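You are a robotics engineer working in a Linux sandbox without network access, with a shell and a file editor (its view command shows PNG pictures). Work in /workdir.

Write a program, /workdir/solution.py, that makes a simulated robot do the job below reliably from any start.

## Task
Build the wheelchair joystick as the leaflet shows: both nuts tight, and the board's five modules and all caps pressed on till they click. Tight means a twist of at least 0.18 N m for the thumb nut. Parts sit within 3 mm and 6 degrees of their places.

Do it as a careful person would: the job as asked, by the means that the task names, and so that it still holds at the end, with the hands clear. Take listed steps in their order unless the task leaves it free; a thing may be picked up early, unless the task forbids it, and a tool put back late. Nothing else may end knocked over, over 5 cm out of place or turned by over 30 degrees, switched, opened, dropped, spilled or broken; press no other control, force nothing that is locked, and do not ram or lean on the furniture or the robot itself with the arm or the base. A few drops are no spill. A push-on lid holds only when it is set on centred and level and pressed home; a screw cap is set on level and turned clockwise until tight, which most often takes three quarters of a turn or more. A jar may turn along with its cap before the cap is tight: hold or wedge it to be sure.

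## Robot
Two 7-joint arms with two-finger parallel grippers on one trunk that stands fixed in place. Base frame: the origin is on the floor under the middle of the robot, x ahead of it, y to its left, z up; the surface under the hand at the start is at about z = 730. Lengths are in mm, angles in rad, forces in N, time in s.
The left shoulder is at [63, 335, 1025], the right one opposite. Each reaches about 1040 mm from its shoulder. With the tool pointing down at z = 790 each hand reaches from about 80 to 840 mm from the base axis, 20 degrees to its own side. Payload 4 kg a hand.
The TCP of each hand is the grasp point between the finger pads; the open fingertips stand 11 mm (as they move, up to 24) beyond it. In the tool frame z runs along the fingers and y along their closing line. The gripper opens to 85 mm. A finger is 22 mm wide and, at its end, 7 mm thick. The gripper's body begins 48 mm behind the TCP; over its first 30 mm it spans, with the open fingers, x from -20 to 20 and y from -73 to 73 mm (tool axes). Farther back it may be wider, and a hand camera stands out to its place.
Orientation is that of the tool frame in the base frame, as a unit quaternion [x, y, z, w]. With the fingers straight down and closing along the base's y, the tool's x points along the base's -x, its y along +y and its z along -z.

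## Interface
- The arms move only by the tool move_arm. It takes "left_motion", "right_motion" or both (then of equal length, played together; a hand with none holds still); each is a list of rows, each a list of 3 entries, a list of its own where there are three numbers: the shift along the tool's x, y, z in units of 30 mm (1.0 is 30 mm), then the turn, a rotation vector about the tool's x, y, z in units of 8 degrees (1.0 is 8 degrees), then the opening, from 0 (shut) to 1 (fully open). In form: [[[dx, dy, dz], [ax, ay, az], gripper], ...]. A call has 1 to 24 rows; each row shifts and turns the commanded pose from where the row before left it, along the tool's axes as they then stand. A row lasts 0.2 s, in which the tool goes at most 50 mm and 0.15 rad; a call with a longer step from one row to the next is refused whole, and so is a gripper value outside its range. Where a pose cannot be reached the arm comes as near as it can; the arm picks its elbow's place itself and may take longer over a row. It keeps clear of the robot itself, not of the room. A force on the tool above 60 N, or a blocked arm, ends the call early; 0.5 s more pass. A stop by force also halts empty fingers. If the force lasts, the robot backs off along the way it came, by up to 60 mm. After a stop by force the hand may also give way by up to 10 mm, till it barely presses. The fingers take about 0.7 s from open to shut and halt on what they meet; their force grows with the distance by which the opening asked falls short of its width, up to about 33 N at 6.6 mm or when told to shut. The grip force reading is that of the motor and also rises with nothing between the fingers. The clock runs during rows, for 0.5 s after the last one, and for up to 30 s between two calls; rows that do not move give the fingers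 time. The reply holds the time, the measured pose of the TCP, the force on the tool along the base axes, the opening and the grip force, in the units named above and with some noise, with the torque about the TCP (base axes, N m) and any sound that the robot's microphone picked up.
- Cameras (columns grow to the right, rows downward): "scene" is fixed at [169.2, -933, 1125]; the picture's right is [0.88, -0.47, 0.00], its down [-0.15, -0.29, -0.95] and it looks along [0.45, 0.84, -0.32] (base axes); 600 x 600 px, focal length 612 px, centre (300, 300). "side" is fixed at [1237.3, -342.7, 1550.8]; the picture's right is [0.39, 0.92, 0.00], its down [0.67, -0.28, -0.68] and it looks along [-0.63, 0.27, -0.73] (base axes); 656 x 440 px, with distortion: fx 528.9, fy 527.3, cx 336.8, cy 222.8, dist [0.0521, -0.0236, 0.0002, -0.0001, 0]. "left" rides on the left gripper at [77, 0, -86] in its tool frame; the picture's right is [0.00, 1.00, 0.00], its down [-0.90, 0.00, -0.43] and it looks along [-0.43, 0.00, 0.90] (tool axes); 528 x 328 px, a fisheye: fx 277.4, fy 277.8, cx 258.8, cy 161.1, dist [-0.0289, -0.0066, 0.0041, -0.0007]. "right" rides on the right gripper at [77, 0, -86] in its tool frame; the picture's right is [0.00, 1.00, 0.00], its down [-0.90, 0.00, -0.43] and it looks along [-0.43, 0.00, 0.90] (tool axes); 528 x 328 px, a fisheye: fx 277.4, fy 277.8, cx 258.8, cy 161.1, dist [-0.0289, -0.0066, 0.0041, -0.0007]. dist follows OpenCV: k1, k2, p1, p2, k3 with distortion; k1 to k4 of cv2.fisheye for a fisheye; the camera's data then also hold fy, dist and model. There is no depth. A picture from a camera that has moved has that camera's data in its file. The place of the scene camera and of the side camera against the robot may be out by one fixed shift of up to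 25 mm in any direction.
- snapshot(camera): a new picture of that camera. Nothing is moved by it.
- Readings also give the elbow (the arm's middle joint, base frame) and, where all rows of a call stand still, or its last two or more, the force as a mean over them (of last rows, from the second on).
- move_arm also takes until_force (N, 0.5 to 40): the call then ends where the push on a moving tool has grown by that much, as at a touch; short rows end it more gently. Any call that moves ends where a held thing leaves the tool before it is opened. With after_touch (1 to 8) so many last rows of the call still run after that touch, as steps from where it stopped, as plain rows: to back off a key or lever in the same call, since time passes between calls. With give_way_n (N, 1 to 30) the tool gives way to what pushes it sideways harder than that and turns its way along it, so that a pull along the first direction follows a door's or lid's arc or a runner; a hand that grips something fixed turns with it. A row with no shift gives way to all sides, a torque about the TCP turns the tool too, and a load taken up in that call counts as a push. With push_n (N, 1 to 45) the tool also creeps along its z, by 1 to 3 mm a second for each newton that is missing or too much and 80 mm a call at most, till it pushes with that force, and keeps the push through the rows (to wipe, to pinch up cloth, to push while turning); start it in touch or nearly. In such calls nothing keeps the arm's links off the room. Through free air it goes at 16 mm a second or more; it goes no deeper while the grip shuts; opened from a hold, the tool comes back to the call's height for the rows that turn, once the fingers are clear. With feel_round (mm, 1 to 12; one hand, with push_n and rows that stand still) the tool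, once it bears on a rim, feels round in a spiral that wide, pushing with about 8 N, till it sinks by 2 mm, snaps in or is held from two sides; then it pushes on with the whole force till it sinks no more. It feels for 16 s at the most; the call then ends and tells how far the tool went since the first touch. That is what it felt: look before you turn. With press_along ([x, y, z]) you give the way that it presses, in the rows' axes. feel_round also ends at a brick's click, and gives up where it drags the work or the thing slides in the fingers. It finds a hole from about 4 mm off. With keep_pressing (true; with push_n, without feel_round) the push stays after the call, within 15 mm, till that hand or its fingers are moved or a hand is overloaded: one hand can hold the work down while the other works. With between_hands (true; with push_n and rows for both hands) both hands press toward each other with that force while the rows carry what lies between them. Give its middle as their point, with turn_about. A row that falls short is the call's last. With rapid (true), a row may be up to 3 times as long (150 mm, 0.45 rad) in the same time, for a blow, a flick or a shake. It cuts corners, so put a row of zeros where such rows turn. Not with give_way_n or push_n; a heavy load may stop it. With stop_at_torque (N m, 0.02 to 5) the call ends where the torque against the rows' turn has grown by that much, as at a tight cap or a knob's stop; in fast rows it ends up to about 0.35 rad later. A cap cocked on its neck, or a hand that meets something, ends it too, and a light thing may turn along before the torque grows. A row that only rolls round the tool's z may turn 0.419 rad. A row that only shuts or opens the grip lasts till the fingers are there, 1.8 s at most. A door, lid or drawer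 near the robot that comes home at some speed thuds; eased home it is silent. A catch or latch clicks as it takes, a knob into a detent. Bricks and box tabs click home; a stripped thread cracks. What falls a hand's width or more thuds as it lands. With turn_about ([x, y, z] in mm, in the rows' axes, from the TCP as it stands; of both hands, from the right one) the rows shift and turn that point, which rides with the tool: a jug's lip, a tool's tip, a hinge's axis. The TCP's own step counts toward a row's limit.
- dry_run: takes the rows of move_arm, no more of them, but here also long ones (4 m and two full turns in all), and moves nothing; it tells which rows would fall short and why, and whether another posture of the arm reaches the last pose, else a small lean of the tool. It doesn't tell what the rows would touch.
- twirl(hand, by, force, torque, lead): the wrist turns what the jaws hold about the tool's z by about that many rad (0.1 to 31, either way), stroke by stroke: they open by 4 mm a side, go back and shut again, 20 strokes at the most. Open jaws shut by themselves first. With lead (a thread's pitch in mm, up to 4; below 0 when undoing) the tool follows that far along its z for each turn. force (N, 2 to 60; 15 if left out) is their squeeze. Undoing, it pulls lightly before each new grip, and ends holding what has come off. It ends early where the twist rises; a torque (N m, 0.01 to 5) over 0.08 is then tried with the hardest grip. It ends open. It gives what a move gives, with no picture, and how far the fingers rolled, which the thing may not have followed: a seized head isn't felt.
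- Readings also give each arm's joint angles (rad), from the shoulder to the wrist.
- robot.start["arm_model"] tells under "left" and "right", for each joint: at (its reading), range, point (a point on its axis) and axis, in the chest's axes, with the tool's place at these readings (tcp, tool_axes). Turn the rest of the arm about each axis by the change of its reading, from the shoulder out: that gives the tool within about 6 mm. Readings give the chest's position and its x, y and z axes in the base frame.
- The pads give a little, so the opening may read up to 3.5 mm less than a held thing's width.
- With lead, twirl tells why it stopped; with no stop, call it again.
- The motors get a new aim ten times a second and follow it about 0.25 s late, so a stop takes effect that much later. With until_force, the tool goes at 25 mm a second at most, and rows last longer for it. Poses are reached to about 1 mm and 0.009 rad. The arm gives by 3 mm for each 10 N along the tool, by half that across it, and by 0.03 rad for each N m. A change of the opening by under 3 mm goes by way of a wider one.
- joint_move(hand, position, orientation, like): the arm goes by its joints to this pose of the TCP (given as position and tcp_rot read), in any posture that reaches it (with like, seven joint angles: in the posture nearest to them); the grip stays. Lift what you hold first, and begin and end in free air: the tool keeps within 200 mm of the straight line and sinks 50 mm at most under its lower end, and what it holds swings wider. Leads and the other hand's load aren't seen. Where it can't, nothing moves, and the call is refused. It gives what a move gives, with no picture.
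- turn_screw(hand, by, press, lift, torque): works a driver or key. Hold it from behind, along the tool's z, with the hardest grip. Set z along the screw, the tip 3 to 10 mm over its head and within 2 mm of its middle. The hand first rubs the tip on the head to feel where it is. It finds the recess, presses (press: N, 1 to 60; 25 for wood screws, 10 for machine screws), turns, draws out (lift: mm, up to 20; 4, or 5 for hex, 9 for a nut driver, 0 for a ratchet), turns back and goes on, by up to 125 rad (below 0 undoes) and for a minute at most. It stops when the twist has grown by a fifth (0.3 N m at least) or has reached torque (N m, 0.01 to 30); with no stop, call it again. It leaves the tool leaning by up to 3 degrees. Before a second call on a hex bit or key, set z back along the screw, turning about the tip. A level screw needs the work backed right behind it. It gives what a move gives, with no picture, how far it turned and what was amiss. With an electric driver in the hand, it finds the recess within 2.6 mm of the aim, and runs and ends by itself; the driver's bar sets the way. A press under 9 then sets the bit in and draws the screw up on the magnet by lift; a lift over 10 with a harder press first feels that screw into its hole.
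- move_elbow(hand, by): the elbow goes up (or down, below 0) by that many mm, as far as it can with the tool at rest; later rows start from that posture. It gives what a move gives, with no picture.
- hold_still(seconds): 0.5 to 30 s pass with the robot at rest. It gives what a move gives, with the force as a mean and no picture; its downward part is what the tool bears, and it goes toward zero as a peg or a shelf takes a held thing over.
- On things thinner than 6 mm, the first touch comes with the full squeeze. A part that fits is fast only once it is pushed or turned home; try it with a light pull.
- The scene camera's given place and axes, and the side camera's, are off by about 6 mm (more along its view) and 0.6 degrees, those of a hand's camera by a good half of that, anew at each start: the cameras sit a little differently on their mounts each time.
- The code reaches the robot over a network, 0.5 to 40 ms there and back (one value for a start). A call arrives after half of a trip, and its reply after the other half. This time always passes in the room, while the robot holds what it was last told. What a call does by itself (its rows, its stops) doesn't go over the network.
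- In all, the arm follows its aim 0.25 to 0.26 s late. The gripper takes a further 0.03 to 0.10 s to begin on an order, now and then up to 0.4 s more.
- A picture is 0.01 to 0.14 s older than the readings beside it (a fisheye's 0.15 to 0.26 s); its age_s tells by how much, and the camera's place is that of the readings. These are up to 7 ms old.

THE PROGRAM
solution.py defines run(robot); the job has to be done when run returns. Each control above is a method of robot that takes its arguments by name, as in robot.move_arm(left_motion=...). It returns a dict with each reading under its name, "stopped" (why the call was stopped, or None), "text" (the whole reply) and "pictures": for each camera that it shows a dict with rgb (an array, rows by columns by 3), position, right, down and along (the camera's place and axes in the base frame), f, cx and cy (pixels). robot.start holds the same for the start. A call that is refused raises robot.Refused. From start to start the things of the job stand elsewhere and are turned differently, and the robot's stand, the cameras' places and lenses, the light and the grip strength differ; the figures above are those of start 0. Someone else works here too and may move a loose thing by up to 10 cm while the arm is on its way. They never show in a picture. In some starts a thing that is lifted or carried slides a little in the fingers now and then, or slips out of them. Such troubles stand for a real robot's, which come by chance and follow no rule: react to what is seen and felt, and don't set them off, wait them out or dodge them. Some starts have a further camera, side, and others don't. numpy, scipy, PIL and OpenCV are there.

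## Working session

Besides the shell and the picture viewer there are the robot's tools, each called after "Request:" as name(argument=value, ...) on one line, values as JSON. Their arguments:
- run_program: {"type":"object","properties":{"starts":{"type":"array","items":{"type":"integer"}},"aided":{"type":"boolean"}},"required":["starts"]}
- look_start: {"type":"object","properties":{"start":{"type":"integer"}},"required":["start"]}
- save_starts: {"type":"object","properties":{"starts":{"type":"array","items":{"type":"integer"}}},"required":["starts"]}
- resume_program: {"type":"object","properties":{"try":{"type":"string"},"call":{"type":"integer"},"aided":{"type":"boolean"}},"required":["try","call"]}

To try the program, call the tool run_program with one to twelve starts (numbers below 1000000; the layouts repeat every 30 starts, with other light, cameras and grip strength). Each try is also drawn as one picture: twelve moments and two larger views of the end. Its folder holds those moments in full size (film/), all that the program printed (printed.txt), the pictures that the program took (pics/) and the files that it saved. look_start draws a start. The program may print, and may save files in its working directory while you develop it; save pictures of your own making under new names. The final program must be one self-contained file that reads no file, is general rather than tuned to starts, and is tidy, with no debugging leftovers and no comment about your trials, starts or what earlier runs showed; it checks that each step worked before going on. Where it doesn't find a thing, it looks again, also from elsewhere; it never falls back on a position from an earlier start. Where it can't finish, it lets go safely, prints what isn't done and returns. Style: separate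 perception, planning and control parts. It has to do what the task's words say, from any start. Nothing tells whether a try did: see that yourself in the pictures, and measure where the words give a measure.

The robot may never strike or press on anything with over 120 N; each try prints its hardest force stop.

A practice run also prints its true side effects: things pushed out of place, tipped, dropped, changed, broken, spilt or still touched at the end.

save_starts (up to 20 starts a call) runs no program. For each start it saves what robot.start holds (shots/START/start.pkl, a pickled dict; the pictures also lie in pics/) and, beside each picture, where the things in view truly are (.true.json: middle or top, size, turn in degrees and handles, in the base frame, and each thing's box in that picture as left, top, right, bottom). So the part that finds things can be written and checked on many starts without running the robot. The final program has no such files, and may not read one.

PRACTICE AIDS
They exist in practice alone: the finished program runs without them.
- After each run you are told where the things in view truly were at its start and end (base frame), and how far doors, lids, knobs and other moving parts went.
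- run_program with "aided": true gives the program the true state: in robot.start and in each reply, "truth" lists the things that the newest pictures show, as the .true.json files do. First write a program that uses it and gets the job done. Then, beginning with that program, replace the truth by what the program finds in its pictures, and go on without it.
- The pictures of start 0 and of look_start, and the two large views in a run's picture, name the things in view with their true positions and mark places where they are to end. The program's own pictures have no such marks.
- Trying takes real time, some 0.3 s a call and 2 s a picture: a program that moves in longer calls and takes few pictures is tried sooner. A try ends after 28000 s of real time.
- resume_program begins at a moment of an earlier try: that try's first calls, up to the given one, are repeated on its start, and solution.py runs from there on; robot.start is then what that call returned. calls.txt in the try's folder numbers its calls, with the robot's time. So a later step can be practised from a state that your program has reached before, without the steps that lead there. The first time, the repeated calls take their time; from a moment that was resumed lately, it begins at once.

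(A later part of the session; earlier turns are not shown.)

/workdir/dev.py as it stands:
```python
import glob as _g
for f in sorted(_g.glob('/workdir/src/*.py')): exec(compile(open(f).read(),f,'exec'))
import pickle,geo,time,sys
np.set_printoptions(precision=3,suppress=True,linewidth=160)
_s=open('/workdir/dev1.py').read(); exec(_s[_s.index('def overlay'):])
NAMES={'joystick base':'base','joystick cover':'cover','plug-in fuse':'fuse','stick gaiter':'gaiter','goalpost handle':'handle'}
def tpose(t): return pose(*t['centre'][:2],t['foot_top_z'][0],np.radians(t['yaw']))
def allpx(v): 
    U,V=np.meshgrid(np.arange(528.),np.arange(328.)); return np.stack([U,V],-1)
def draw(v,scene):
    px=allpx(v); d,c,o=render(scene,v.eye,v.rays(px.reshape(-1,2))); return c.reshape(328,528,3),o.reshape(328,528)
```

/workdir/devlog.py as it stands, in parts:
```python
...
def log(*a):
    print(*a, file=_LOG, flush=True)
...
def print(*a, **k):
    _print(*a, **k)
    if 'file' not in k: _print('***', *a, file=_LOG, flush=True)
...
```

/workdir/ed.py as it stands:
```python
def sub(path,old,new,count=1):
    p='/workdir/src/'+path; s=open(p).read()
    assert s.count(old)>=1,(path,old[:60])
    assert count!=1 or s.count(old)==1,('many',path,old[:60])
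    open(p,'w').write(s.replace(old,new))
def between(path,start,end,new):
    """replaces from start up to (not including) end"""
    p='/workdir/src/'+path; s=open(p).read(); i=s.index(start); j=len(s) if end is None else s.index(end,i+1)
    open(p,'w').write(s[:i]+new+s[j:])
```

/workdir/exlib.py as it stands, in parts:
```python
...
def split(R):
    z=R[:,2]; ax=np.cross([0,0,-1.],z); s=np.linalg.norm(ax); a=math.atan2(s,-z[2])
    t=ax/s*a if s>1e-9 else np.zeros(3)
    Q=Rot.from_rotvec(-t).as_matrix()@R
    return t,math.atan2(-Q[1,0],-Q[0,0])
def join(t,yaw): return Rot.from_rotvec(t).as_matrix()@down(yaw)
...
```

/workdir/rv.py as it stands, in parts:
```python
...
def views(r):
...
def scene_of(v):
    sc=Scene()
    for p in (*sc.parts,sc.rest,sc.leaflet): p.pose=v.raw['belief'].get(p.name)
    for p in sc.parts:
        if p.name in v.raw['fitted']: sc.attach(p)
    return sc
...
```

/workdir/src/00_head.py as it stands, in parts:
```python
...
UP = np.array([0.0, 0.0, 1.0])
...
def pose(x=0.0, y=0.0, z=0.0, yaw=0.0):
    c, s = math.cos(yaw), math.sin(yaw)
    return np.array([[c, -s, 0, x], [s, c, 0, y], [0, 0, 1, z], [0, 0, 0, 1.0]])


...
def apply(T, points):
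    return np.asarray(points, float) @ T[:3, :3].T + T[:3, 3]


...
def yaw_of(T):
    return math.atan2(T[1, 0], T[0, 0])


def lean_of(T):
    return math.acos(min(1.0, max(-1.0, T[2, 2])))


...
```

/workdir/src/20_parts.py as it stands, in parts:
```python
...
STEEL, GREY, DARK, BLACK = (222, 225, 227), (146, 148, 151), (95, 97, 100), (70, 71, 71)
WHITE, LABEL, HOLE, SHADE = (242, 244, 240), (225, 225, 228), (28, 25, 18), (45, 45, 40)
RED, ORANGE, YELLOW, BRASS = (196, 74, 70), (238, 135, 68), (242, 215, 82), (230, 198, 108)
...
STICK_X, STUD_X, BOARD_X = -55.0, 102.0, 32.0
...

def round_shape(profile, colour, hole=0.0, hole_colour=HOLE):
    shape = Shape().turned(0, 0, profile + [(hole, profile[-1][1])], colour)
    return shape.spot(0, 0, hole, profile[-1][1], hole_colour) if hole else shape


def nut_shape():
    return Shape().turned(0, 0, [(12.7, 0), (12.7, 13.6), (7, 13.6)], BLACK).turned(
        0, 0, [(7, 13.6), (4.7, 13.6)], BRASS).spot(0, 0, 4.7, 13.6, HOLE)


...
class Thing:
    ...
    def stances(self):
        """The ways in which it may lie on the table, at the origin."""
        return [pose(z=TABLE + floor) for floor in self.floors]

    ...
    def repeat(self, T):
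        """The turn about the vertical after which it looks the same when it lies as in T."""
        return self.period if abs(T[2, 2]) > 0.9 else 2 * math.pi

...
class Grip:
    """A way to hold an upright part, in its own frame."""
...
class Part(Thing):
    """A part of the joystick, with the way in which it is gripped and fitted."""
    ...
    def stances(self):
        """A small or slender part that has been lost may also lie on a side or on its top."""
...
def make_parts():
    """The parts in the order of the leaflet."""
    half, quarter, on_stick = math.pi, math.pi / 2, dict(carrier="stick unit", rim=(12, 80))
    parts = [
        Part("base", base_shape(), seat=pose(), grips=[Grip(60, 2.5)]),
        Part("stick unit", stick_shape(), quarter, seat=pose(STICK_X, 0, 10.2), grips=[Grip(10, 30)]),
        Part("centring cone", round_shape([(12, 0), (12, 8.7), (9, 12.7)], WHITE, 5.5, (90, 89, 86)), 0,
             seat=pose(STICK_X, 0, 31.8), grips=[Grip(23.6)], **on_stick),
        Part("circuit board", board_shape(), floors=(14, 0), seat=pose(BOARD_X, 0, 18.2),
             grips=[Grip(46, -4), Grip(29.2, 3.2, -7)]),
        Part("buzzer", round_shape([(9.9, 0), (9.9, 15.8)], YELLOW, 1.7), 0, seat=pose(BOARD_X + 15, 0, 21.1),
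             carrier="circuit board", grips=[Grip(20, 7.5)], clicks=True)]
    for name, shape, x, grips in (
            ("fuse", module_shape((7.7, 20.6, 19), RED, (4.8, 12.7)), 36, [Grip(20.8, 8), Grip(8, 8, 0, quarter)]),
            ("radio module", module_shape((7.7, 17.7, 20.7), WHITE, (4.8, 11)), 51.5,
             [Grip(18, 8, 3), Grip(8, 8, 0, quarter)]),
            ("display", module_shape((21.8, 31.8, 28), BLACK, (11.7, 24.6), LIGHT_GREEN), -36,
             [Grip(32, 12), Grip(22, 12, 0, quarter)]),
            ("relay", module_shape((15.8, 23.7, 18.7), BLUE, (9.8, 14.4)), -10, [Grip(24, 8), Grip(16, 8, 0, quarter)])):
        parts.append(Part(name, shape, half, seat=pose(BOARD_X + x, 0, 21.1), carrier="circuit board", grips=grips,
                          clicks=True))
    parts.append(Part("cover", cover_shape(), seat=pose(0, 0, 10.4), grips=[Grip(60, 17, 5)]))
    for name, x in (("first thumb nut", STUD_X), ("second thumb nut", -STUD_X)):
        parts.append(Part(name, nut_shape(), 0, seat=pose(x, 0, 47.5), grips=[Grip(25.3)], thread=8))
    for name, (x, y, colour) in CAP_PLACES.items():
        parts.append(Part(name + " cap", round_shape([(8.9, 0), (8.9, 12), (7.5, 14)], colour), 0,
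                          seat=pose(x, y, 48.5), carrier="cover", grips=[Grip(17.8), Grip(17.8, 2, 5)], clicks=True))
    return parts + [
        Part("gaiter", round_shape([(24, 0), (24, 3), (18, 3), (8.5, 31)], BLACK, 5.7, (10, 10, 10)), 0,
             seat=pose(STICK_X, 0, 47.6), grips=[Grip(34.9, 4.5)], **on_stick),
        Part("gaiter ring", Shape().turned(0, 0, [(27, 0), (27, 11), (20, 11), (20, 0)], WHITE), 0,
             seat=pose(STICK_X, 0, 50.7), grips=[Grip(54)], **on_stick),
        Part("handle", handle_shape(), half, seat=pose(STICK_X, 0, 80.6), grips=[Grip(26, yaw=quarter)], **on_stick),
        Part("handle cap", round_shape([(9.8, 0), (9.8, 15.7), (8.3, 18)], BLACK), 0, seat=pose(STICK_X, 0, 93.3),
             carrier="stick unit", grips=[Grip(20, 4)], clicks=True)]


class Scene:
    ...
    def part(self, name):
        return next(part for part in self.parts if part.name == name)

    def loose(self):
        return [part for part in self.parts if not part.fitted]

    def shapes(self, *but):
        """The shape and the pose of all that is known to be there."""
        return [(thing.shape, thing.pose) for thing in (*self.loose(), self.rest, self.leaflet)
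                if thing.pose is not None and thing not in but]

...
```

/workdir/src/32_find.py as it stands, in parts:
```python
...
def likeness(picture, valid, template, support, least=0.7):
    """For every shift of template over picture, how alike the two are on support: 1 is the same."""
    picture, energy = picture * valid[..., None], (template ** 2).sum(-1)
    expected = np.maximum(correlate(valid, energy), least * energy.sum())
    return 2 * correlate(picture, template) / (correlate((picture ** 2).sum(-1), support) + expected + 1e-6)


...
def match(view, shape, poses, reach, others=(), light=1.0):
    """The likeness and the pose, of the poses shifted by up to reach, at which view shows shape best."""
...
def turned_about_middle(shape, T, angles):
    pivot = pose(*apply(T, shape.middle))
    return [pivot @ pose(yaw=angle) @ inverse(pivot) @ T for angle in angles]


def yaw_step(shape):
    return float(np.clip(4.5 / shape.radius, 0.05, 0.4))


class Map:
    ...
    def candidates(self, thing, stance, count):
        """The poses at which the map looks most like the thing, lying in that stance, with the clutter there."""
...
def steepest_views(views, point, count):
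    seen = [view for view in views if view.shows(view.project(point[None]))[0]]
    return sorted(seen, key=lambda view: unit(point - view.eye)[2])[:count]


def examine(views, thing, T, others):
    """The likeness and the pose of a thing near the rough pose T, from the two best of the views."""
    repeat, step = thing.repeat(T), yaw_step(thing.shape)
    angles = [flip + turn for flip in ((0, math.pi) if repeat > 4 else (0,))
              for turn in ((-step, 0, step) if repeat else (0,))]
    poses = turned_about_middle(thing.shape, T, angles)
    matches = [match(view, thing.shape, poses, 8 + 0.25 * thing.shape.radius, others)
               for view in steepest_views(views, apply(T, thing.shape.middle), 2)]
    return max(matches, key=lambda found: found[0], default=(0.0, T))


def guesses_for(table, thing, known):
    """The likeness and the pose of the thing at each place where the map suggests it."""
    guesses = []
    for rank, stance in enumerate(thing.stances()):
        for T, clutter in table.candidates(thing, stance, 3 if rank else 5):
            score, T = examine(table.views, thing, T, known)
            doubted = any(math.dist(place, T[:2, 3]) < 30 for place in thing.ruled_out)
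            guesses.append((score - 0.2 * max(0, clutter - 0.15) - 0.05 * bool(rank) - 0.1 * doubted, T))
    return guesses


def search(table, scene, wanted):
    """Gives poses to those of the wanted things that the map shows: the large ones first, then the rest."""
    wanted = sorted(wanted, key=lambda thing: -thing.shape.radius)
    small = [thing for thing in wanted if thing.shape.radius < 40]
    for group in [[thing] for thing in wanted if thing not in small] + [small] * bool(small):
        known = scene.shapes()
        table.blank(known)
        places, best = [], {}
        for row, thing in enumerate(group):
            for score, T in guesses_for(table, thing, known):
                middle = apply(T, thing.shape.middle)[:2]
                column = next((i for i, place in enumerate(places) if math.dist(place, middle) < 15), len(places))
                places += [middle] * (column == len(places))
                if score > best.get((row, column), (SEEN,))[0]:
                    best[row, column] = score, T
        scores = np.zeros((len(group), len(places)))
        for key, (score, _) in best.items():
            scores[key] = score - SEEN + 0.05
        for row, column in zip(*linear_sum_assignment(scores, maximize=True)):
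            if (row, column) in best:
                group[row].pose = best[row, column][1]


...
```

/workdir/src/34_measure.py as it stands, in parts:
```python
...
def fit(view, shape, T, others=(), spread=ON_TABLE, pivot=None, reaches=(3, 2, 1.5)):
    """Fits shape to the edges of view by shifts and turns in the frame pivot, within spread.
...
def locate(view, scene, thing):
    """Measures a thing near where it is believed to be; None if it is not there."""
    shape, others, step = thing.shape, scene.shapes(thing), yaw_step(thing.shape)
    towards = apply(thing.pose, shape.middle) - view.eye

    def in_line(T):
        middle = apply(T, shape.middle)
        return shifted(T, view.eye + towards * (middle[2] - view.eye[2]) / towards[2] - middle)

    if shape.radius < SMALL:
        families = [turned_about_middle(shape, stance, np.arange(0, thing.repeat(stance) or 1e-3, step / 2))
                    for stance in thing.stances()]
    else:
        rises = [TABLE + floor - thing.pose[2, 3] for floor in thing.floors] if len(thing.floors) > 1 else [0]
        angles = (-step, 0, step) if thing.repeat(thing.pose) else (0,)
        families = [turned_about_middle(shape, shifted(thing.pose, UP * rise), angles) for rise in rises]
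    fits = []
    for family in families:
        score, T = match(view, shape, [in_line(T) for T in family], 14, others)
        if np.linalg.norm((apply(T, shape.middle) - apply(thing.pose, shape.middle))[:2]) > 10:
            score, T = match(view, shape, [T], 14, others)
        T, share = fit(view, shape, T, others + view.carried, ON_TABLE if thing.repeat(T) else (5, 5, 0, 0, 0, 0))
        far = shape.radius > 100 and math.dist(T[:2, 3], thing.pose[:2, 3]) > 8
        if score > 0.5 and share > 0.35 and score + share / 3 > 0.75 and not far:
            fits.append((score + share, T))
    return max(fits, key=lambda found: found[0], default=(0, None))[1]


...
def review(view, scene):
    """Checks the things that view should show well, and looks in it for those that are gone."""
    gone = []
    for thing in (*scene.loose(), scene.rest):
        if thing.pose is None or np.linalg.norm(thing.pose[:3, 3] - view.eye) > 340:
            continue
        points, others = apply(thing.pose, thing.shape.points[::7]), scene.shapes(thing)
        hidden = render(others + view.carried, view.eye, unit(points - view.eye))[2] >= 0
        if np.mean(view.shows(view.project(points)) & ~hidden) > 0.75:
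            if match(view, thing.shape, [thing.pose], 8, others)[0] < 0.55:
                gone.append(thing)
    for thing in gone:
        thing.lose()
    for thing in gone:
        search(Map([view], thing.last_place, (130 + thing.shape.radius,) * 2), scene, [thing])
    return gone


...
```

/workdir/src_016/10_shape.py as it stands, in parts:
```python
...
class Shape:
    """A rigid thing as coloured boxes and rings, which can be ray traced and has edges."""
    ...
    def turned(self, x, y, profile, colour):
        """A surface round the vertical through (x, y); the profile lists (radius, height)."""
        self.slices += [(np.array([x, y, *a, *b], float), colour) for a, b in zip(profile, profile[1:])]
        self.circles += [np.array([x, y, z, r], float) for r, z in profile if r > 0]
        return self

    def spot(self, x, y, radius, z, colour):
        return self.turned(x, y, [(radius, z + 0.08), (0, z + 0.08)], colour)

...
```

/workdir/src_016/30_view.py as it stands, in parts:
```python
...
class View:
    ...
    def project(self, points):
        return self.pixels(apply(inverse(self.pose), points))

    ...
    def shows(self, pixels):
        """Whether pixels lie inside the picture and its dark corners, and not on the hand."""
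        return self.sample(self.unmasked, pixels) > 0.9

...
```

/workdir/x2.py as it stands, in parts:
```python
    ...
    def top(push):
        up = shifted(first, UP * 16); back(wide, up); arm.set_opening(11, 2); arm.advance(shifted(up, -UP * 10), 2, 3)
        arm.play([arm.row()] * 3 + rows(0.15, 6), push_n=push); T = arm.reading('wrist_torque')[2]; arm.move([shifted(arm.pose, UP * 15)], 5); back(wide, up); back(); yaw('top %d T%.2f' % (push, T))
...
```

View /workdir/tmp/a.png

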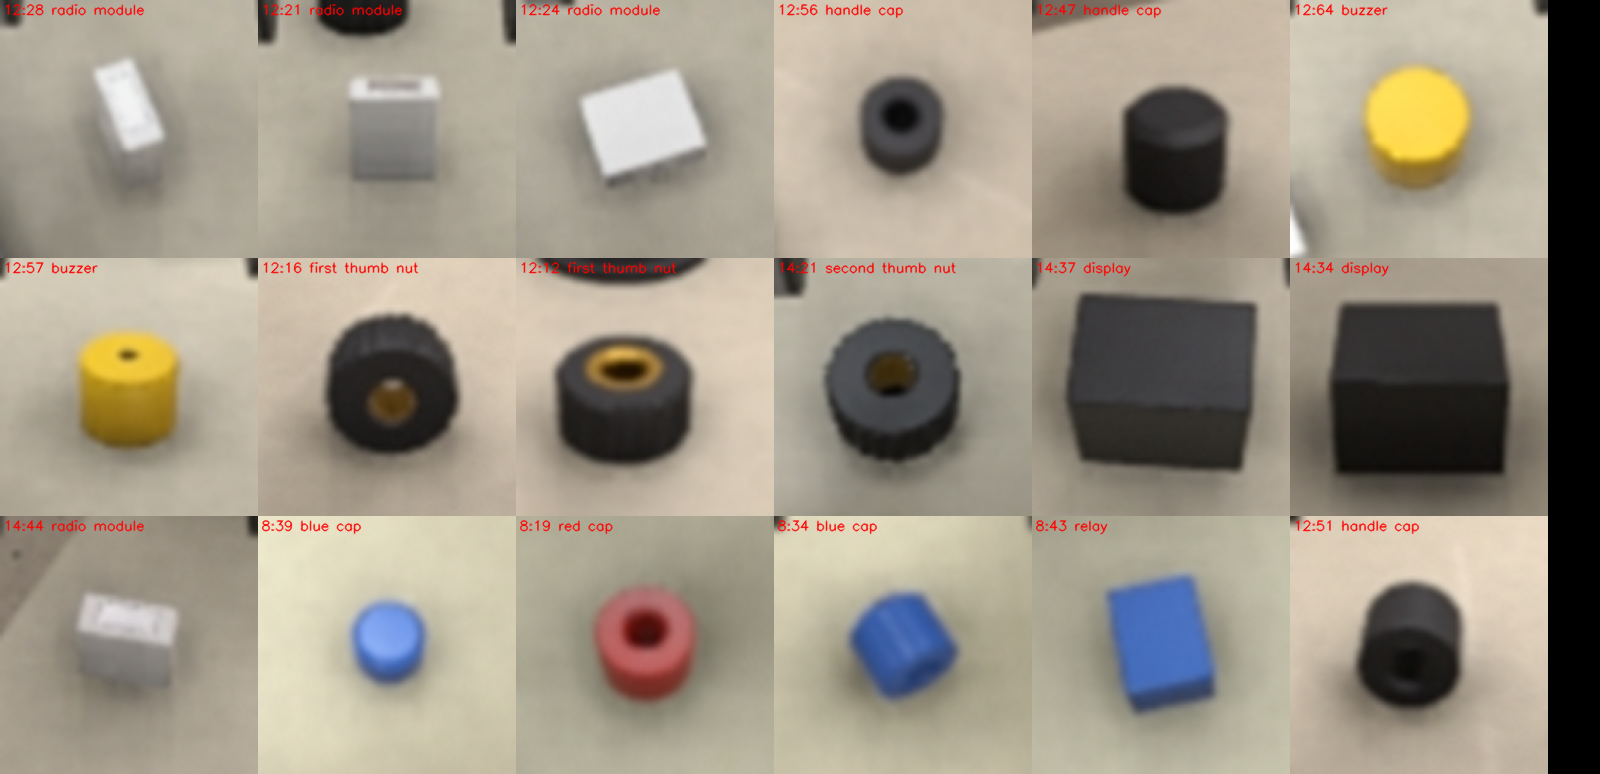

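```bash
cd /workdir && cat > t30.py <<'E'
exec(open('/workdir/rv.py').read().split("if __name__")[0])
V=views('017_14'); T0=pose(262.2,135.5,730,math.radians(-70.4))
for v in V:
    p=apply(T0,(0,0,10))
    if not v.shows(v.project(p[None]))[0]: continue
    sc=scene_of(v); r=sc.part('radio module'); sh=r.shape
    s,T=match(v,sh,turned_about_middle(sh,T0,(-0.2,0,0.2)),12,sc.shapes(r))
    T2,share=fit(v,sh,T,sc.shapes(r))
    b=v.raw['belief']['radio module']
    print(v.i,v.name[-30:],'dist %.0f'%np.linalg.norm(v.eye-p),'score %.2f share %.2f'%(s,share),np.round(T2[:2,3]), None if b is None else np.round(b[:3,3]))
E
export OMP_NUM_THREADS=1 OPENBLAS_NUM_THREADS=1; python3 t30.py; grep -n "radio" runs/017_start14/log.txt | cut -c1-150 | head; python3 rv.py 017_14:40,41,45,46,47,54
```

```text
1 _build.survey.overview.look dist 543 score 0.85 share 0.83 [257. 133.] None
2 _build.survey.overview.look dist 517 score 0.82 share 0.77 [257. 133.] None
5 _build.survey.overview.look dist 480 score 0.84 share 0.62 [262. 134.] None
9 _build.survey.look dist 274 score 0.83 share 0.91 [259. 137.] [262. 134. 730.]
10 _build.survey.look dist 367 score 0.72 share 0.85 [264. 131.] [262. 134. 730.]
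11 _build.survey.look dist 246 score 0.77 share 0.47 [265. 136.] [262. 134. 730.]
14 _lane_topple._topple.pick.look dist 631 score 0.56 share 0.83 [271. 128.] [262. 136. 730.]
15 _lane_topple._topple.pick.look dist 606 score 0.46 share 0.18 [264. 148.] [262. 136. 730.]
26 ._lane_topple._right.pick.look dist 454 score 0.47 share 0.70 [269. 142.] [262. 136. 730.]
27 ._lane_topple._right.pick.look dist 423 score 0.43 share 0.57 [247. 144.] [262. 136. 730.]
30 _lane_topple._topple.pick.look dist 530 score 0.66 share 0.89 [263. 143.] [262. 136. 730.]
34 _lane_topple._topple.pick.look dist 197 score 0.56 share 0.44 [266. 135.] [262. 136. 730.]
36 le._right.seek.look_round.look dist 270 score 0.77 share 0.96 [262. 136.] [262. 136. 730.]
37 lane_topple._right._close.look dist 175 score 0.78 share 0.63 [262. 136.] [262. 136. 730.]
38 ._lane_topple._right.pick.look dist 252 score 0.43 share 0.85 [262. 136.] [262. 136. 730.]
40 le._right.seek.look_round.look dist 300 score 0.73 share 0.65 [262. 136.] None
41 lane_topple._right._close.look dist 198 score 0.77 share 0.54 [262. 136.] None
42 e._topple.seek.look_round.look dist 273 score 0.79 share 0.73 [262. 136.] None
43 e._topple.seek.look_round.look dist 280 score 0.92 share 0.84 [262. 136.] None
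44 ane_topple._topple._close.look dist 180 score 0.89 share 0.73 [262. 136.] [262. 135. 730.]
45 ._lane_topple._right.pick.look dist 187 score 0.46 share 0.91 [262. 136.] [262. 136. 751.]
46 le._right.seek.look_round.look dist 276 score 0.89 share 0.79 [263. 136.] None
47 le._right.seek.look_round.look dist 277 score 0.83 share 0.90 [262. 136.] None
49 pple._right.seek.overview.look dist 478 score 0.81 share 0.75 [263. 136.] None
52 pple._right.seek.overview.look dist 514 score 0.85 share 0.80 [263. 136.] None
53 pple._right.seek.overview.look dist 543 score 0.85 share 0.95 [263. 135.] None
54 seek.<genexpr>.look_round.look dist 205 score 0.90 share 0.76 [262. 135.] None
55 seek.<genexpr>.look_round.look dist 199 score 0.76 share 0.73 [262. 136.] None
56 seek.<genexpr>.look_round.look dist 412 score 0.83 share 0.96 [263. 134.] None
222:        radio module None  cpu 1.4
223:   > review ['radio module'] cpu 1.6
250:        radio module None  cpu 1.0
254:        radio module [262.4 135.5 730.0] yaw 103.6 lean 0.0  cpu 1.2
258:   > locate radio module [262.2 135.5 750.7] yaw -70.4 lean 180.0 moved [-0.2 0.1]  cpu 1.6
259:*** Setback (toppling) radio module no way to topple
262:   > plan_transfer radio module left cost 0.0 open 22.0 ferry to [262 117] cpu 1.9
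266:   > locate radio module None moved   cpu 2.2
268:*** Setback the radio module has been moved
275:        radio module None  cpu 0.9
```

View /workdir/tmp/a.png

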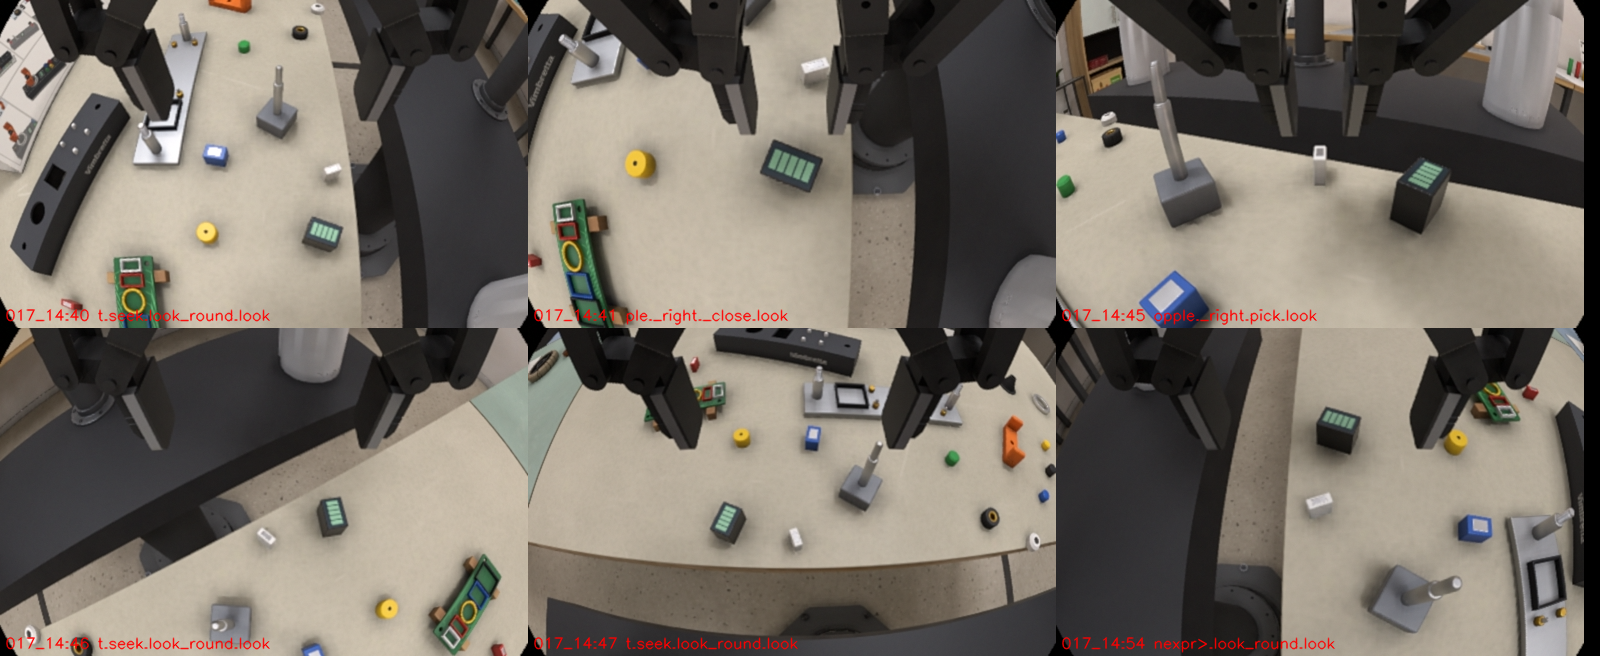

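```bash
cd /workdir && cp -r src src_017 && cat ed.py && cat > e1.py <<'E'
from ed import *
sub('src/20_parts.py','''def round_shape(profile, colour, hole=0.0, hole_colour=HOLE):
    shape = Shape().turned(0, 0, profile + [(hole, profile[-1][1])], colour)
    return shape.spot(0, 0, hole, profile[-1][1], hole_colour) if hole else shape


def nut_shape():
    return Shape().turned(0, 0, [(12.7, 0), (12.7, 13.6), (7, 13.6)], BLACK).turned(
        0, 0, [(7, 13.6), (4.7, 13.6)], BRASS).spot(0, 0, 4.7, 13.6, HOLE)
''','''def round_shape(profile, colour, holes=(0, 0), hole_colour=HOLE):
    """A turned part; holes are the radii of the holes in its foot and in its top."""
    heights = 0, profile[-1][1]
    shape = Shape().turned(0, 0, [(holes[0], heights[0]), *profile, (holes[1], heights[1])], colour)
    for radius, height in zip(holes, heights):
        if radius:
            shape.spot(0, 0, radius, height, hole_colour)
    return shape


def nut_shape():
    shape = Shape().turned(0, 0, [(4.7, 0), (12.7, 0), (12.7, 13.6), (7, 13.6)], BLACK)
    shape.turned(0, 0, [(7, 13.6), (4.7, 13.6)], BRASS)
    return shape.spot(0, 0, 4.7, 13.6, HOLE).spot(0, 0, 4.7, 0, (95, 70, 25))
''')
sub('src/20_parts.py','WHITE, 5.5, (90, 89, 86))','WHITE, (5.5, 5.5), (90, 89, 86))')
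sub('src/20_parts.py','YELLOW, 1.7)','YELLOW, (0, 1.7))')
sub('src/20_parts.py','''        parts.append(Part(name + " cap", round_shape([(8.9, 0), (8.9, 12), (7.5, 14)], colour), 0,
                          seat=pose(x, y, 48.5), carrier="cover", grips=[Grip(17.8), Grip(17.8, 2, 5)], clicks=True))''',
'''        shape = round_shape([(8.9, 0), (8.9, 12), (7.5, 14)], colour, (3.8, 0), np.multiply(colour, 0.35))
        parts.append(Part(name + " cap", shape, 0, seat=pose(x, y, 48.5), carrier="cover",
                          grips=[Grip(17.8), Grip(17.8, 2, 5)], clicks=True))''')
sub('src/20_parts.py','BLACK, 5.7, (10, 10, 10))','BLACK, (0, 5.7), (10, 10, 10))')
sub('src/20_parts.py','''round_shape([(9.8, 0), (9.8, 15.7), (8.3, 18)], BLACK), 0, seat=pose(STICK_X, 0, 93.3),
             carrier''','''round_shape([(9.8, 0), (9.8, 15.7), (8.3, 18)], BLACK, (4.2, 0), (8, 8, 8)), 0,
             seat=pose(STICK_X, 0, 93.3), carrier''')
sub('src/34_measure.py','''        families = [turned_about_middle(shape, stance, np.arange(0, thing.repeat(stance) or 1e-3, step / 2))
                    for stance in thing.stances()]
''','''        families = [turned_about_middle(shape, stance, angles) for stance in thing.stances()
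                    for angles in np.array_split(np.arange(0, thing.repeat(stance) or 1e-3, step / 2),
                                                 1 + (thing.repeat(stance) > 4))]
''')
sub('src/34_measure.py','''        if score > 0.5 and share > 0.35 and score + share / 3 > 0.75 and not far:
            fits.append((score + share, T))
''','''        if share > 0.35 and score + share / 2 > 0.85 and not far:
            fits.append((score + share + 0.06 * T[:3, 2] @ (UP + thing.pose[:3, 2]), T))
        DBG.append((round(score,2),round(share,2),round(math.degrees(lean_of(T))),round(math.degrees(yaw_of(T)))))
''')
E
python3 e1.py; grep -n "def spot" -A2 src/10_shape.py; cat dev.py | head -30; cat t24.py
```

```text
def sub(path,old,new,count=1):
    p='/workdir/src/'+path; s=open(p).read()
    assert s.count(old)>=1,(path,old[:60])
    assert count!=1 or s.count(old)==1,('many',path,old[:60])
    open(p,'w').write(s.replace(old,new))
def between(path,start,end,new):
    """replaces from start up to (not including) end"""
    p='/workdir/src/'+path; s=open(p).read(); i=s.index(start); j=len(s) if end is None else s.index(end,i+1)
    open(p,'w').write(s[:i]+new+s[j:])
72:    def spot(self, x, y, radius, z, colour):
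73-        return self.turned(x, y, [(radius, z + 0.08), (0, z + 0.08)], colour)
74-
import glob as _g
for f in sorted(_g.glob('/workdir/src/*.py')): exec(compile(open(f).read(),f,'exec'))
import pickle,geo,time,sys
np.set_printoptions(precision=3,suppress=True,linewidth=160)
_s=open('/workdir/dev1.py').read(); exec(_s[_s.index('def overlay'):])
NAMES={'joystick base':'base','joystick cover':'cover','plug-in fuse':'fuse','stick gaiter':'gaiter','goalpost handle':'handle'}
def tpose(t): return pose(*t['centre'][:2],t['foot_top_z'][0],np.radians(t['yaw']))
def allpx(v): 
    U,V=np.meshgrid(np.arange(528.),np.arange(328.)); return np.stack([U,V],-1)
def draw(v,scene):
    px=allpx(v); d,c,o=render(scene,v.eye,v.rays(px.reshape(-1,2))); return c.reshape(328,528,3),o.reshape(328,528)
exec(open('rv.py').read().split("if __name__")[0])
# score / share of close looks
for r in sys.argv[1:]:
    out=[]
    for v in views(r):
        if not v.name.endswith(('pick.look','aim.look','fit.look')): continue
        sc=scene_of(v)
        if v.name.endswith('pick.look'):
            p=min([p for p in sc.loose() if p.pose is not None],key=lambda p:math.dist(p.pose[:2,3],v.tool[:2,3]))
            if v.tool[2,3]-p.pose[2,3]<62: continue
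        else: p=sc.base
        s,T=match(v,p.shape,turned_about_middle(p.shape,p.pose,[0,-.1,.1,-.2,.2] if p.period else [0]),14,sc.shapes(p)); sh=fit(v,p.shape,T,sc.shapes(p)+v.carried)[1]
        out.append((round(sh,2),round(s,2),p.name,v.i))
    print(r,sorted(out)[:7],'low score',sorted(out,key=lambda o:o[1])[:3])Traceback (most recent call last):
  File "/workdir/e1.py", line 2, in <module>
    sub('src/20_parts.py','''def round_shape(profile, colour, hole=0.0, hole_colour=HOLE):
    ~~~^^^^^^^^^^^^^^^^^^^^^^^^^^^^^^^^^^^^^^^^^^^^^^^^^^^^^^^^^^^^^^^^^^^^^^^^^^^^^^^^^^^
        shape = Shape().turned(0, 0, profile + [(hole, profile[-1][1])], colour)
        ^^^^^^^^^^^^^^^^^^^^^^^^^^^^^^^^^^^^^^^^^^^^^^^^^^^^^^^^^^^^^^^^^^^^^^^^
    ...<19 lines>...
        return shape.spot(0, 0, 4.7, 13.6, HOLE).spot(0, 0, 4.7, 0, (95, 70, 25))
        ^^^^^^^^^^^^^^^^^^^^^^^^^^^^^^^^^^^^^^^^^^^^^^^^^^^^^^^^^^^^^^^^^^^^^^^^^
    ''')
    ^^^^
  File "/workdir/ed.py", line 2, in sub
    p='/workdir/src/'+path; s=open(p).read()
                              ~~~~^^^
FileNotFoundError: [Errno 2] No such file or directory: '/workdir/src/src/20_parts.py'
```

```bash
cd /workdir && sed -i "s#'src/#'#g" e1.py && python3 e1.py && cat > t31.py <<'E'
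exec(open('/workdir/rv.py').read().split("if __name__")[0])
DBG=[]
# run, view, part, true lean, true heading (deg, yaw_of) if known
items=[('017_12',15,'first thumb nut',90,0),('017_12',16,'first thumb nut',90,0),('017_12',17,'first thumb nut',90,0),('017_12',20,'first thumb nut',0,None),
('017_12',24,'radio module',90,None),('017_12',25,'radio module',90,None),('017_12',28,'radio module',0,None),('017_12',36,'radio module',0,None),('017_12',44,'radio module',0,None),
('017_12',50,'handle cap',90,None),('017_12',51,'handle cap',90,None),('017_12',53,'handle cap',90,None),('017_12',56,'handle cap',180,None),('017_12',60,'buzzer',90,None),('017_12',61,'buzzer',90,None),('017_12',64,'buzzer',180,None),
('017_12',68,'display',90,None),('017_12',72,'display',0,None),('017_14',17,'second thumb nut',90,None),('017_14',18,'second thumb nut',90,None),('017_14',21,'second thumb nut',180,None),('017_14',25,'fuse',90,None),('017_14',29,'fuse',None,None),
('017_14',37,'display',180,None),('017_14',41,'display',0,None),('017_14',44,'radio module',0,None),('017_14',45,'radio module',0,None),('017_8',15,'red cap',90,None),('017_8',19,'red cap',180,None),('017_8',27,'fuse',0,None),('017_8',34,'blue cap',90,None),('017_8',39,'blue cap',0,None),('017_8',43,'relay',90,None)]
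C={}
for r,i,n,lean,head in items:
    V=C.get(r) or views(r); C[r]=V; v=V[i]; sc=scene_of(v); p=sc.part(n); p.last_place=p.pose[:3,3]; DBG.clear()
    T=locate(v,sc,p)
    print(r[4:],i,n[:8],'true',lean,'bel %.0f'%math.degrees(lean_of(p.pose)),'->',None if T is None else '%.0f/%.0f'%(math.degrees(lean_of(T)),math.degrees(yaw_of(T))),'' if T is not None and lean in (None,round(math.degrees(lean_of(T)))) else 'XX',' '.join('%d/%d:%.2f+%.2f'%(l,y,s,h) for s,h,l,y in DBG))
E
export OMP_NUM_THREADS=1 OPENBLAS_NUM_THREADS=1; python3 t31.py
```

```text
12 15 first th true 90 bel 90 -> 90/0  0/0:0.64+0.28 90/0:0.98+1.00 90/0:0.98+1.00 180/-180:0.75+0.28
12 16 first th true 90 bel 90 -> 90/1  0/0:0.80+0.33 90/-1:0.97+0.81 90/1:0.97+0.81 180/180:0.84+0.51
12 17 first th true 90 bel 180 -> 90/-179  0/0:0.75+0.33 90/180:0.88+0.79 90/-179:0.88+0.79 180/180:0.74+0.53
12 20 first th true 0 bel 0 -> 0/-0  0/0:0.95+0.92 90/83:0.61+0.32 90/73:0.62+0.45 180/-180:0.81+0.71
12 24 radio mo true 90 bel 90 -> 90/-139  0/19:0.63+0.30 90/-139:0.93+0.92 90/5:0.93+0.92 90/109:0.66+0.46 90/-71:0.66+0.61 180/-161:0.65+0.35
12 25 radio mo true 90 bel 90 -> 90/21  0/110:0.54+0.38 90/16:0.82+0.91 90/21:0.82+0.89 90/109:0.57+0.45 90/-70:0.58+0.38 180/-70:0.56+0.42
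12 28 radio mo true 0 bel 0 -> 0/20  0/20:0.83+0.61 90/61:0.69+0.11 90/81:0.70+0.11 90/-160:0.85+0.53 90/20:0.85+0.49 180/-160:0.86+0.61
12 36 radio mo true 0 bel 0 -> 0/21  0/21:0.84+0.61 90/7:0.70+0.27 90/144:0.70+0.19 90/-159:0.86+0.51 90/21:0.86+0.48 180/-159:0.87+0.62
12 44 radio mo true 0 bel 0 -> 0/21  0/21:0.85+0.63 90/10:0.71+0.27 90/17:0.71+0.23 90/-158:0.87+0.47 90/22:0.87+0.48 180/-159:0.88+0.64
12 50 handle c true 90 bel 0 -> 90/-26  0/0:0.96+0.53 90/-26:0.98+0.72 90/-26:0.98+0.71 180/180:0.93+0.32
12 51 handle c true 90 bel 90 -> 90/150  0/0:0.96+0.73 90/-30:0.97+0.67 90/150:0.96+0.87 180/-180:0.95+0.41
12 53 handle c true 90 bel 90 -> 90/150  0/0:0.96+0.68 90/-30:0.97+0.69 90/150:0.96+0.88 180/-180:0.95+0.43
12 56 handle c true 180 bel 0 -> 0/0 XX 0/0:0.97+0.87 90/-85:0.96+0.60 90/92:0.96+0.49 180/-180:0.98+0.98
12 60 buzzer true 90 bel 0 -> 90/-117  0/0:0.95+0.30 90/-118:0.98+0.58 90/-117:0.98+0.81 180/-180:0.95+0.43
12 61 buzzer true 90 bel 90 -> 90/58  0/0:0.94+0.43 90/59:0.96+0.71 90/58:0.96+0.85 180/180:0.94+0.61
12 64 buzzer true 180 bel 0 -> 180/-180  0/0:0.97+0.72 90/83:0.95+0.42 90/82:0.95+0.60 180/-180:0.98+0.98
12 68 display true 90 bel 90 -> 90/-27  0/119:0.82+0.46 90/-27:0.97+0.99 90/105:0.94+0.72 90/118:0.95+0.38 90/-61:0.95+0.61 180/-61:0.96+0.65
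12 72 display true 0 bel 0 -> 0/56  0/56:0.92+0.92 90/-125:0.72+0.37 90/-55:0.72+0.43 90/-121:0.76+0.69 90/59:0.73+0.56 180/-124:0.76+0.86
14 17 second t true 90 bel 90 -> 90/-74  0/0:0.76+0.41 90/-79:0.95+0.36 90/-74:0.97+0.76 180/-180:0.81+0.43
14 18 second t true 90 bel 90 -> 90/104  0/0:0.72+0.38 90/104:0.87+0.74 90/103:0.92+0.76 180/180:0.74+0.62
14 21 second t true 180 bel 90 -> 180/-180  0/0:0.81+0.55 90/106:0.82+0.23 90/-84:0.84+0.40 180/-180:0.96+0.88
14 25 fuse true 90 bel 90 -> 90/-76  0/86:0.79+0.49 90/-76:0.98+0.96 90/-81:0.96+0.82 90/87:0.92+0.57 90/86:0.91+0.58 180/-94:0.91+0.62
14 29 fuse true None bel 0 -> 0/87  0/87:0.95+0.92 90/-167:0.66+0.43 90/27:0.67+0.48 90/-91:0.73+0.48 90/88:0.73+0.46 180/-94:0.75+0.88
14 37 display true 180 bel 180 -> 180/-95  0/85:0.83+0.69 90/-33:0.95+0.49 90/-59:0.92+0.36 90/89:0.94+0.35 90/89:0.94+0.43 180/-95:0.97+0.96
14 41 display true 0 bel 0 -> 0/68  0/68:0.94+1.00 90/7:0.74+0.58 90/-108:0.74+0.60 90/-112:0.73+0.73 90/68:0.73+0.73 180/-112:0.77+1.00
14 44 radio mo true 0 bel 0 -> 0/110  0/110:0.88+0.73 90/43:0.72+0.20 90/40:0.71+0.26 90/109:0.87+0.55 90/-71:0.88+0.54 180/-70:0.90+0.79
14 45 radio mo true 0 bel 180 -> 0/110  0/110:0.46+0.91 90/11:0.37+0.28 90/3:0.37+0.24 90/105:0.46+0.31 90/-70:0.45+0.61 180/-77:0.45+0.36
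8 15 red cap true 90 bel 0 -> 90/-138  0/0:0.97+0.70 90/-136:0.98+0.76 90/-138:0.98+0.83 180/-180:0.96+0.36
8 19 red cap true 180 bel 0 -> 180/180  0/0:0.94+0.72 90/32:0.93+0.52 90/33:0.92+0.37 180/180:0.96+0.95
8 27 fuse true 0 bel 0 -> 0/126  0/126:0.96+0.90 90/77:0.66+0.37 90/6:0.66+0.34 90/120:0.75+0.91 90/-60:0.74+0.81 180/-54:0.76+0.93
8 34 blue cap true 90 bel 0 -> 90/-87  0/0:0.96+0.59 90/-87:0.98+0.88 90/91:0.98+0.86 180/-180:0.95+0.35
8 39 blue cap true 0 bel 0 -> 0/0  0/0:0.97+0.90 90/100:0.96+0.61 90/99:0.95+0.51 180/-180:0.93+0.56
8 43 relay true 90 bel 90 -> 90/98  0/20:0.86+0.35 90/118:0.98+1.00 90/98:0.98+1.00 90/104:0.94+0.72 90/-76:0.93+0.72 180/-160:0.94+0.47
```

```bash
cd /workdir && cat > e1.py <<'E'
from ed import *
sub('34_measure.py','''            fits.append((score + share + 0.06 * T[:3, 2] @ (UP + thing.pose[:3, 2]), T))
        DBG.append((round(score,2),round(share,2),round(math.degrees(lean_of(T))),round(math.degrees(yaw_of(T)))))
''','''            expected = T[:3, 2] @ (UP + thing.pose[:3, 2])
            fits.append((share - 0.3 * math.log(1.01 - min(score, 1)) + 0.04 * expected, T))
''')
sub('34_measure.py','''            if match(view, thing.shape, [thing.pose], 8, others)[0] < 0.55:
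                gone.append(thing)
''','''            score = match(view, thing.shape, [thing.pose], 8, others)[0]
            if score < 0.3 or score < 0.55 and fit(view, thing.shape, thing.pose, others)[1] < 0.7:
                gone.append(thing)
''')
between('32_find.py','def examine(','def search(','''def examine(views, thing, T, others):
    """The likeness and the pose of a thing near the rough pose T, from the two best of the views.

    In a view from near by, edges in the right places add to the likeness.
    """
    shape, repeat, step = thing.shape, thing.repeat(T), yaw_step(thing.shape)
    angles = [flip + turn for flip in ((0, math.pi) if repeat > 4 else (0,))
              for turn in ((-step, 0, step) if repeat else (0,))]
    poses, best = turned_about_middle(shape, T, angles), (0.0, T)
    for view in steepest_views(views, apply(T, shape.middle), 2):
        score, found = match(view, shape, poses, 8 + 0.25 * shape.radius, others)
        if score > 0.6 and np.linalg.norm(found[:3, 3] - view.eye) < 320:
            score += 0.3 * max(0, fit(view, shape, found, others)[1] - 0.55)
        best = max(best, (score, found), key=lambda guess: guess[0])
    return best


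def guesses_for(table, thing, known):
    """The likeness and the pose of the thing at each place where the map suggests it."""
    guesses = []
    for rank, stance in enumerate(thing.stances()):
        for T, clutter in table.candidates(thing, stance, 3 if rank else 5):
            score, T = examine(table.views, thing, T, known)
            doubts = sum(math.dist(place, T[:2, 3]) < 30 for place in thing.ruled_out)
            guesses.append((score - 0.2 * max(0, clutter - 0.15) - 0.05 * bool(rank) - 0.06 * doubts, T))
    return guesses


''')
E
python3 e1.py; sed -i 's/^DBG=\[\]/DBG=[]/' t31.py; export OMP_NUM_THREADS=1 OPENBLAS_NUM_THREADS=1; python3 t31.py | grep -c XX;  python3 t31.py | grep XX | cut -c1-60; cat t25.py; cat > t32.py <<'E'
exec(open('/workdir/rv.py').read().split("if __name__")[0])
# regression of locate + review on the close looks of full runs
for r in sys.argv[1:]:
    n=0
    for v in views(r):
        if not v.name.endswith(('pick.look','aim.look','fit.look')): continue
        sc=scene_of(v)
        if v.name.endswith('pick.look'):
            p=min([p for p in sc.loose() if p.pose is not None],key=lambda p:math.dist(p.pose[:2,3],v.tool[:2,3]))
            if v.tool[2,3]-p.pose[2,3]<62: continue
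        else: p=sc.base
        if p is not sc.base: p.last_place=p.pose[:3,3]
        T=locate(v,sc,p); n+=1
        if T is None or lean_of(T)>0.1 or abs(T[2,3]-p.pose[2,3])>1: print(r,v.i,p.name,None if T is None else (np.round(T[:3,3]),round(lean_of(T),1)))
        if v.name.endswith('pick.look'):
            if T is not None: p.pose=T
            p.last_place=None
            g=review(v,sc)
            if g: print(r,v.i,'review',[(t.name,None if t.pose is None else np.round(t.pose[:2,3]-t.last_place[:2])) for t in g])
    print(r,n,'looks')
E
(python3 t32.py 016_4 016_8 & python3 t32.py 016_12 016_14; wait)
```

```text
0
exec(open('data.py').read()); exec(open('rv.py').read().split("if __name__")[0].split("\n",2)[2])
NM={'key cap':None}
for r in sys.argv[1:]:
    if r.startswith('010'): V=load('runs/'+r.replace('_','_start'))[:6]
    else:
        V=views(r)[:6]
        for v in V: v.mount=Mount()
    t=time.time(); sc=Scene(); table=Map(V,(620,-30),(400,700)); sc.leaflet.pose=table.leaflet(); search(table,sc,sc.parts)
    th=alltruth(V); bad=[]
    for p in sc.parts:
        if p.pose is None: bad.append(p.name+' MISSING'); continue
        c=[q for q in th if NAMES.get(q['name'],q['name']) in p.name or (q['name']=='key cap' and p.name.split()[0] in CAP_PLACES)]
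        d=min([math.dist(q['centre'][:2],p.pose[:2,3]) for q in c] or [-1])
        if not 0<=d<9: bad.append('%s %.0f at %s'%(p.name,d,p.pose[:2,3].round()))
    print(r,'cpu %.0f'%(time.time()-t),bad,flush=True)
016_4 60 looks
016_8 58 looks
016_12 20 review [('handle cap', array([-58., -77.]))]
016_12 127 handle cap None
016_12 129 handle cap None
016_12 129 review [('handle cap', array([-35.,  67.]))]
016_12 131 handle cap None
016_12 133 handle cap None
016_12 135 handle cap None
016_12 137 handle cap None
016_12 139 handle cap None
016_12 141 handle cap None
016_12 143 handle cap None
016_12 64 looks
016_14 61 looks
```

```bash
cd /workdir && grep "XX" runs/017_start4/log.txt | cut -c1-60 | tr '\n' ';'; echo; cat x1.py | head -60
```

```text
XX stopped yaw 76.0;XX fast yaw 56.0;XX fast yaw 56.0;XX medium yaw 55.0;XX rapid yaw 54.0;XX jerks yaw 54.0;XX flying yaw 53.0;XX high yaw 53.0;XX offset 4 0 yaw 53.0;XX offset 0 2 yaw 52.0;XX lean yaw 52.0;XX top 25 T0.18 yaw 52.0;XX top 40 T0.33 yaw 52.0;XX stopped yaw 16.0;XX fast yaw 3.0;XX fast yaw 3.0;XX offset 0 2 yaw 3.0;XX offset -4 0 yaw 4.0;XX flying yaw 2.0;XX lean yaw 2.0;XX high yaw 1.0;XX rapid yaw 0.0;XX jerks yaw 1.0;XX fast yaw 0.0;XX fast yaw -1.0;XX top 30 T0.26 yaw -1.0;
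def _tighten(self, first, stroke, wide):
    arm = self.arm; second = _S.setdefault('nuts', 0); _S['nuts'] += 1
    def yaw(tag):
        arm.look(); t = [t for t in _S['truth'] if 'nut' in t['name'] and math.dist(t['centre'][:2], arm.pose[:2, 3]) < 10]
        log('XX %s yaw %s g%.0f w%.1f' % (tag, t[0]['yaw'] if t else None, arm.reading('grip_force'), arm.width))
    def back():
        arm.turn(roll_of(arm.hand, arm.pose) - roll_of(arm.hand, first) or 0.01, wide, rest=1)
    def slow(n):
        arm.set_opening(0, 2); yaw('gripped')
        for i in range(n):
            arm.turn(0.07, 0, rest=2); yaw('slow T%.2f' % arm.twist())
        back(); yaw('open')
    def fast(a):
        st = arm.turn(min(a, stroke), 0, rest=1); yaw('fast %.1f T%.2f' % (a, arm.reading('wrist_torque')[2])); back(); yaw('open')
    def tw(tq):
        r = arm.robot.twirl(hand=arm.hand, by=min(1.2, stroke), force=60, torque=tq, lead=1.25); arm.readings.update(r)
        yaw('twirl %.2f %s' % (tq, [l for l in r['text'].splitlines() if not l.startswith(('left', 'right', 'chest', 't:'))])); arm.opening = wide; arm.move([first], 5, rest=2)
    yaw('stopped')
    if not second: slow(9); tw(0.2); tw(0.25); fast(1.2); fast(1.2); fast(2.4)
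    else: tw(0.2); tw(0.25); fast(1.2); fast(1.2); slow(9); fast(1.2)
    return True
Job.tighten = _tighten
```

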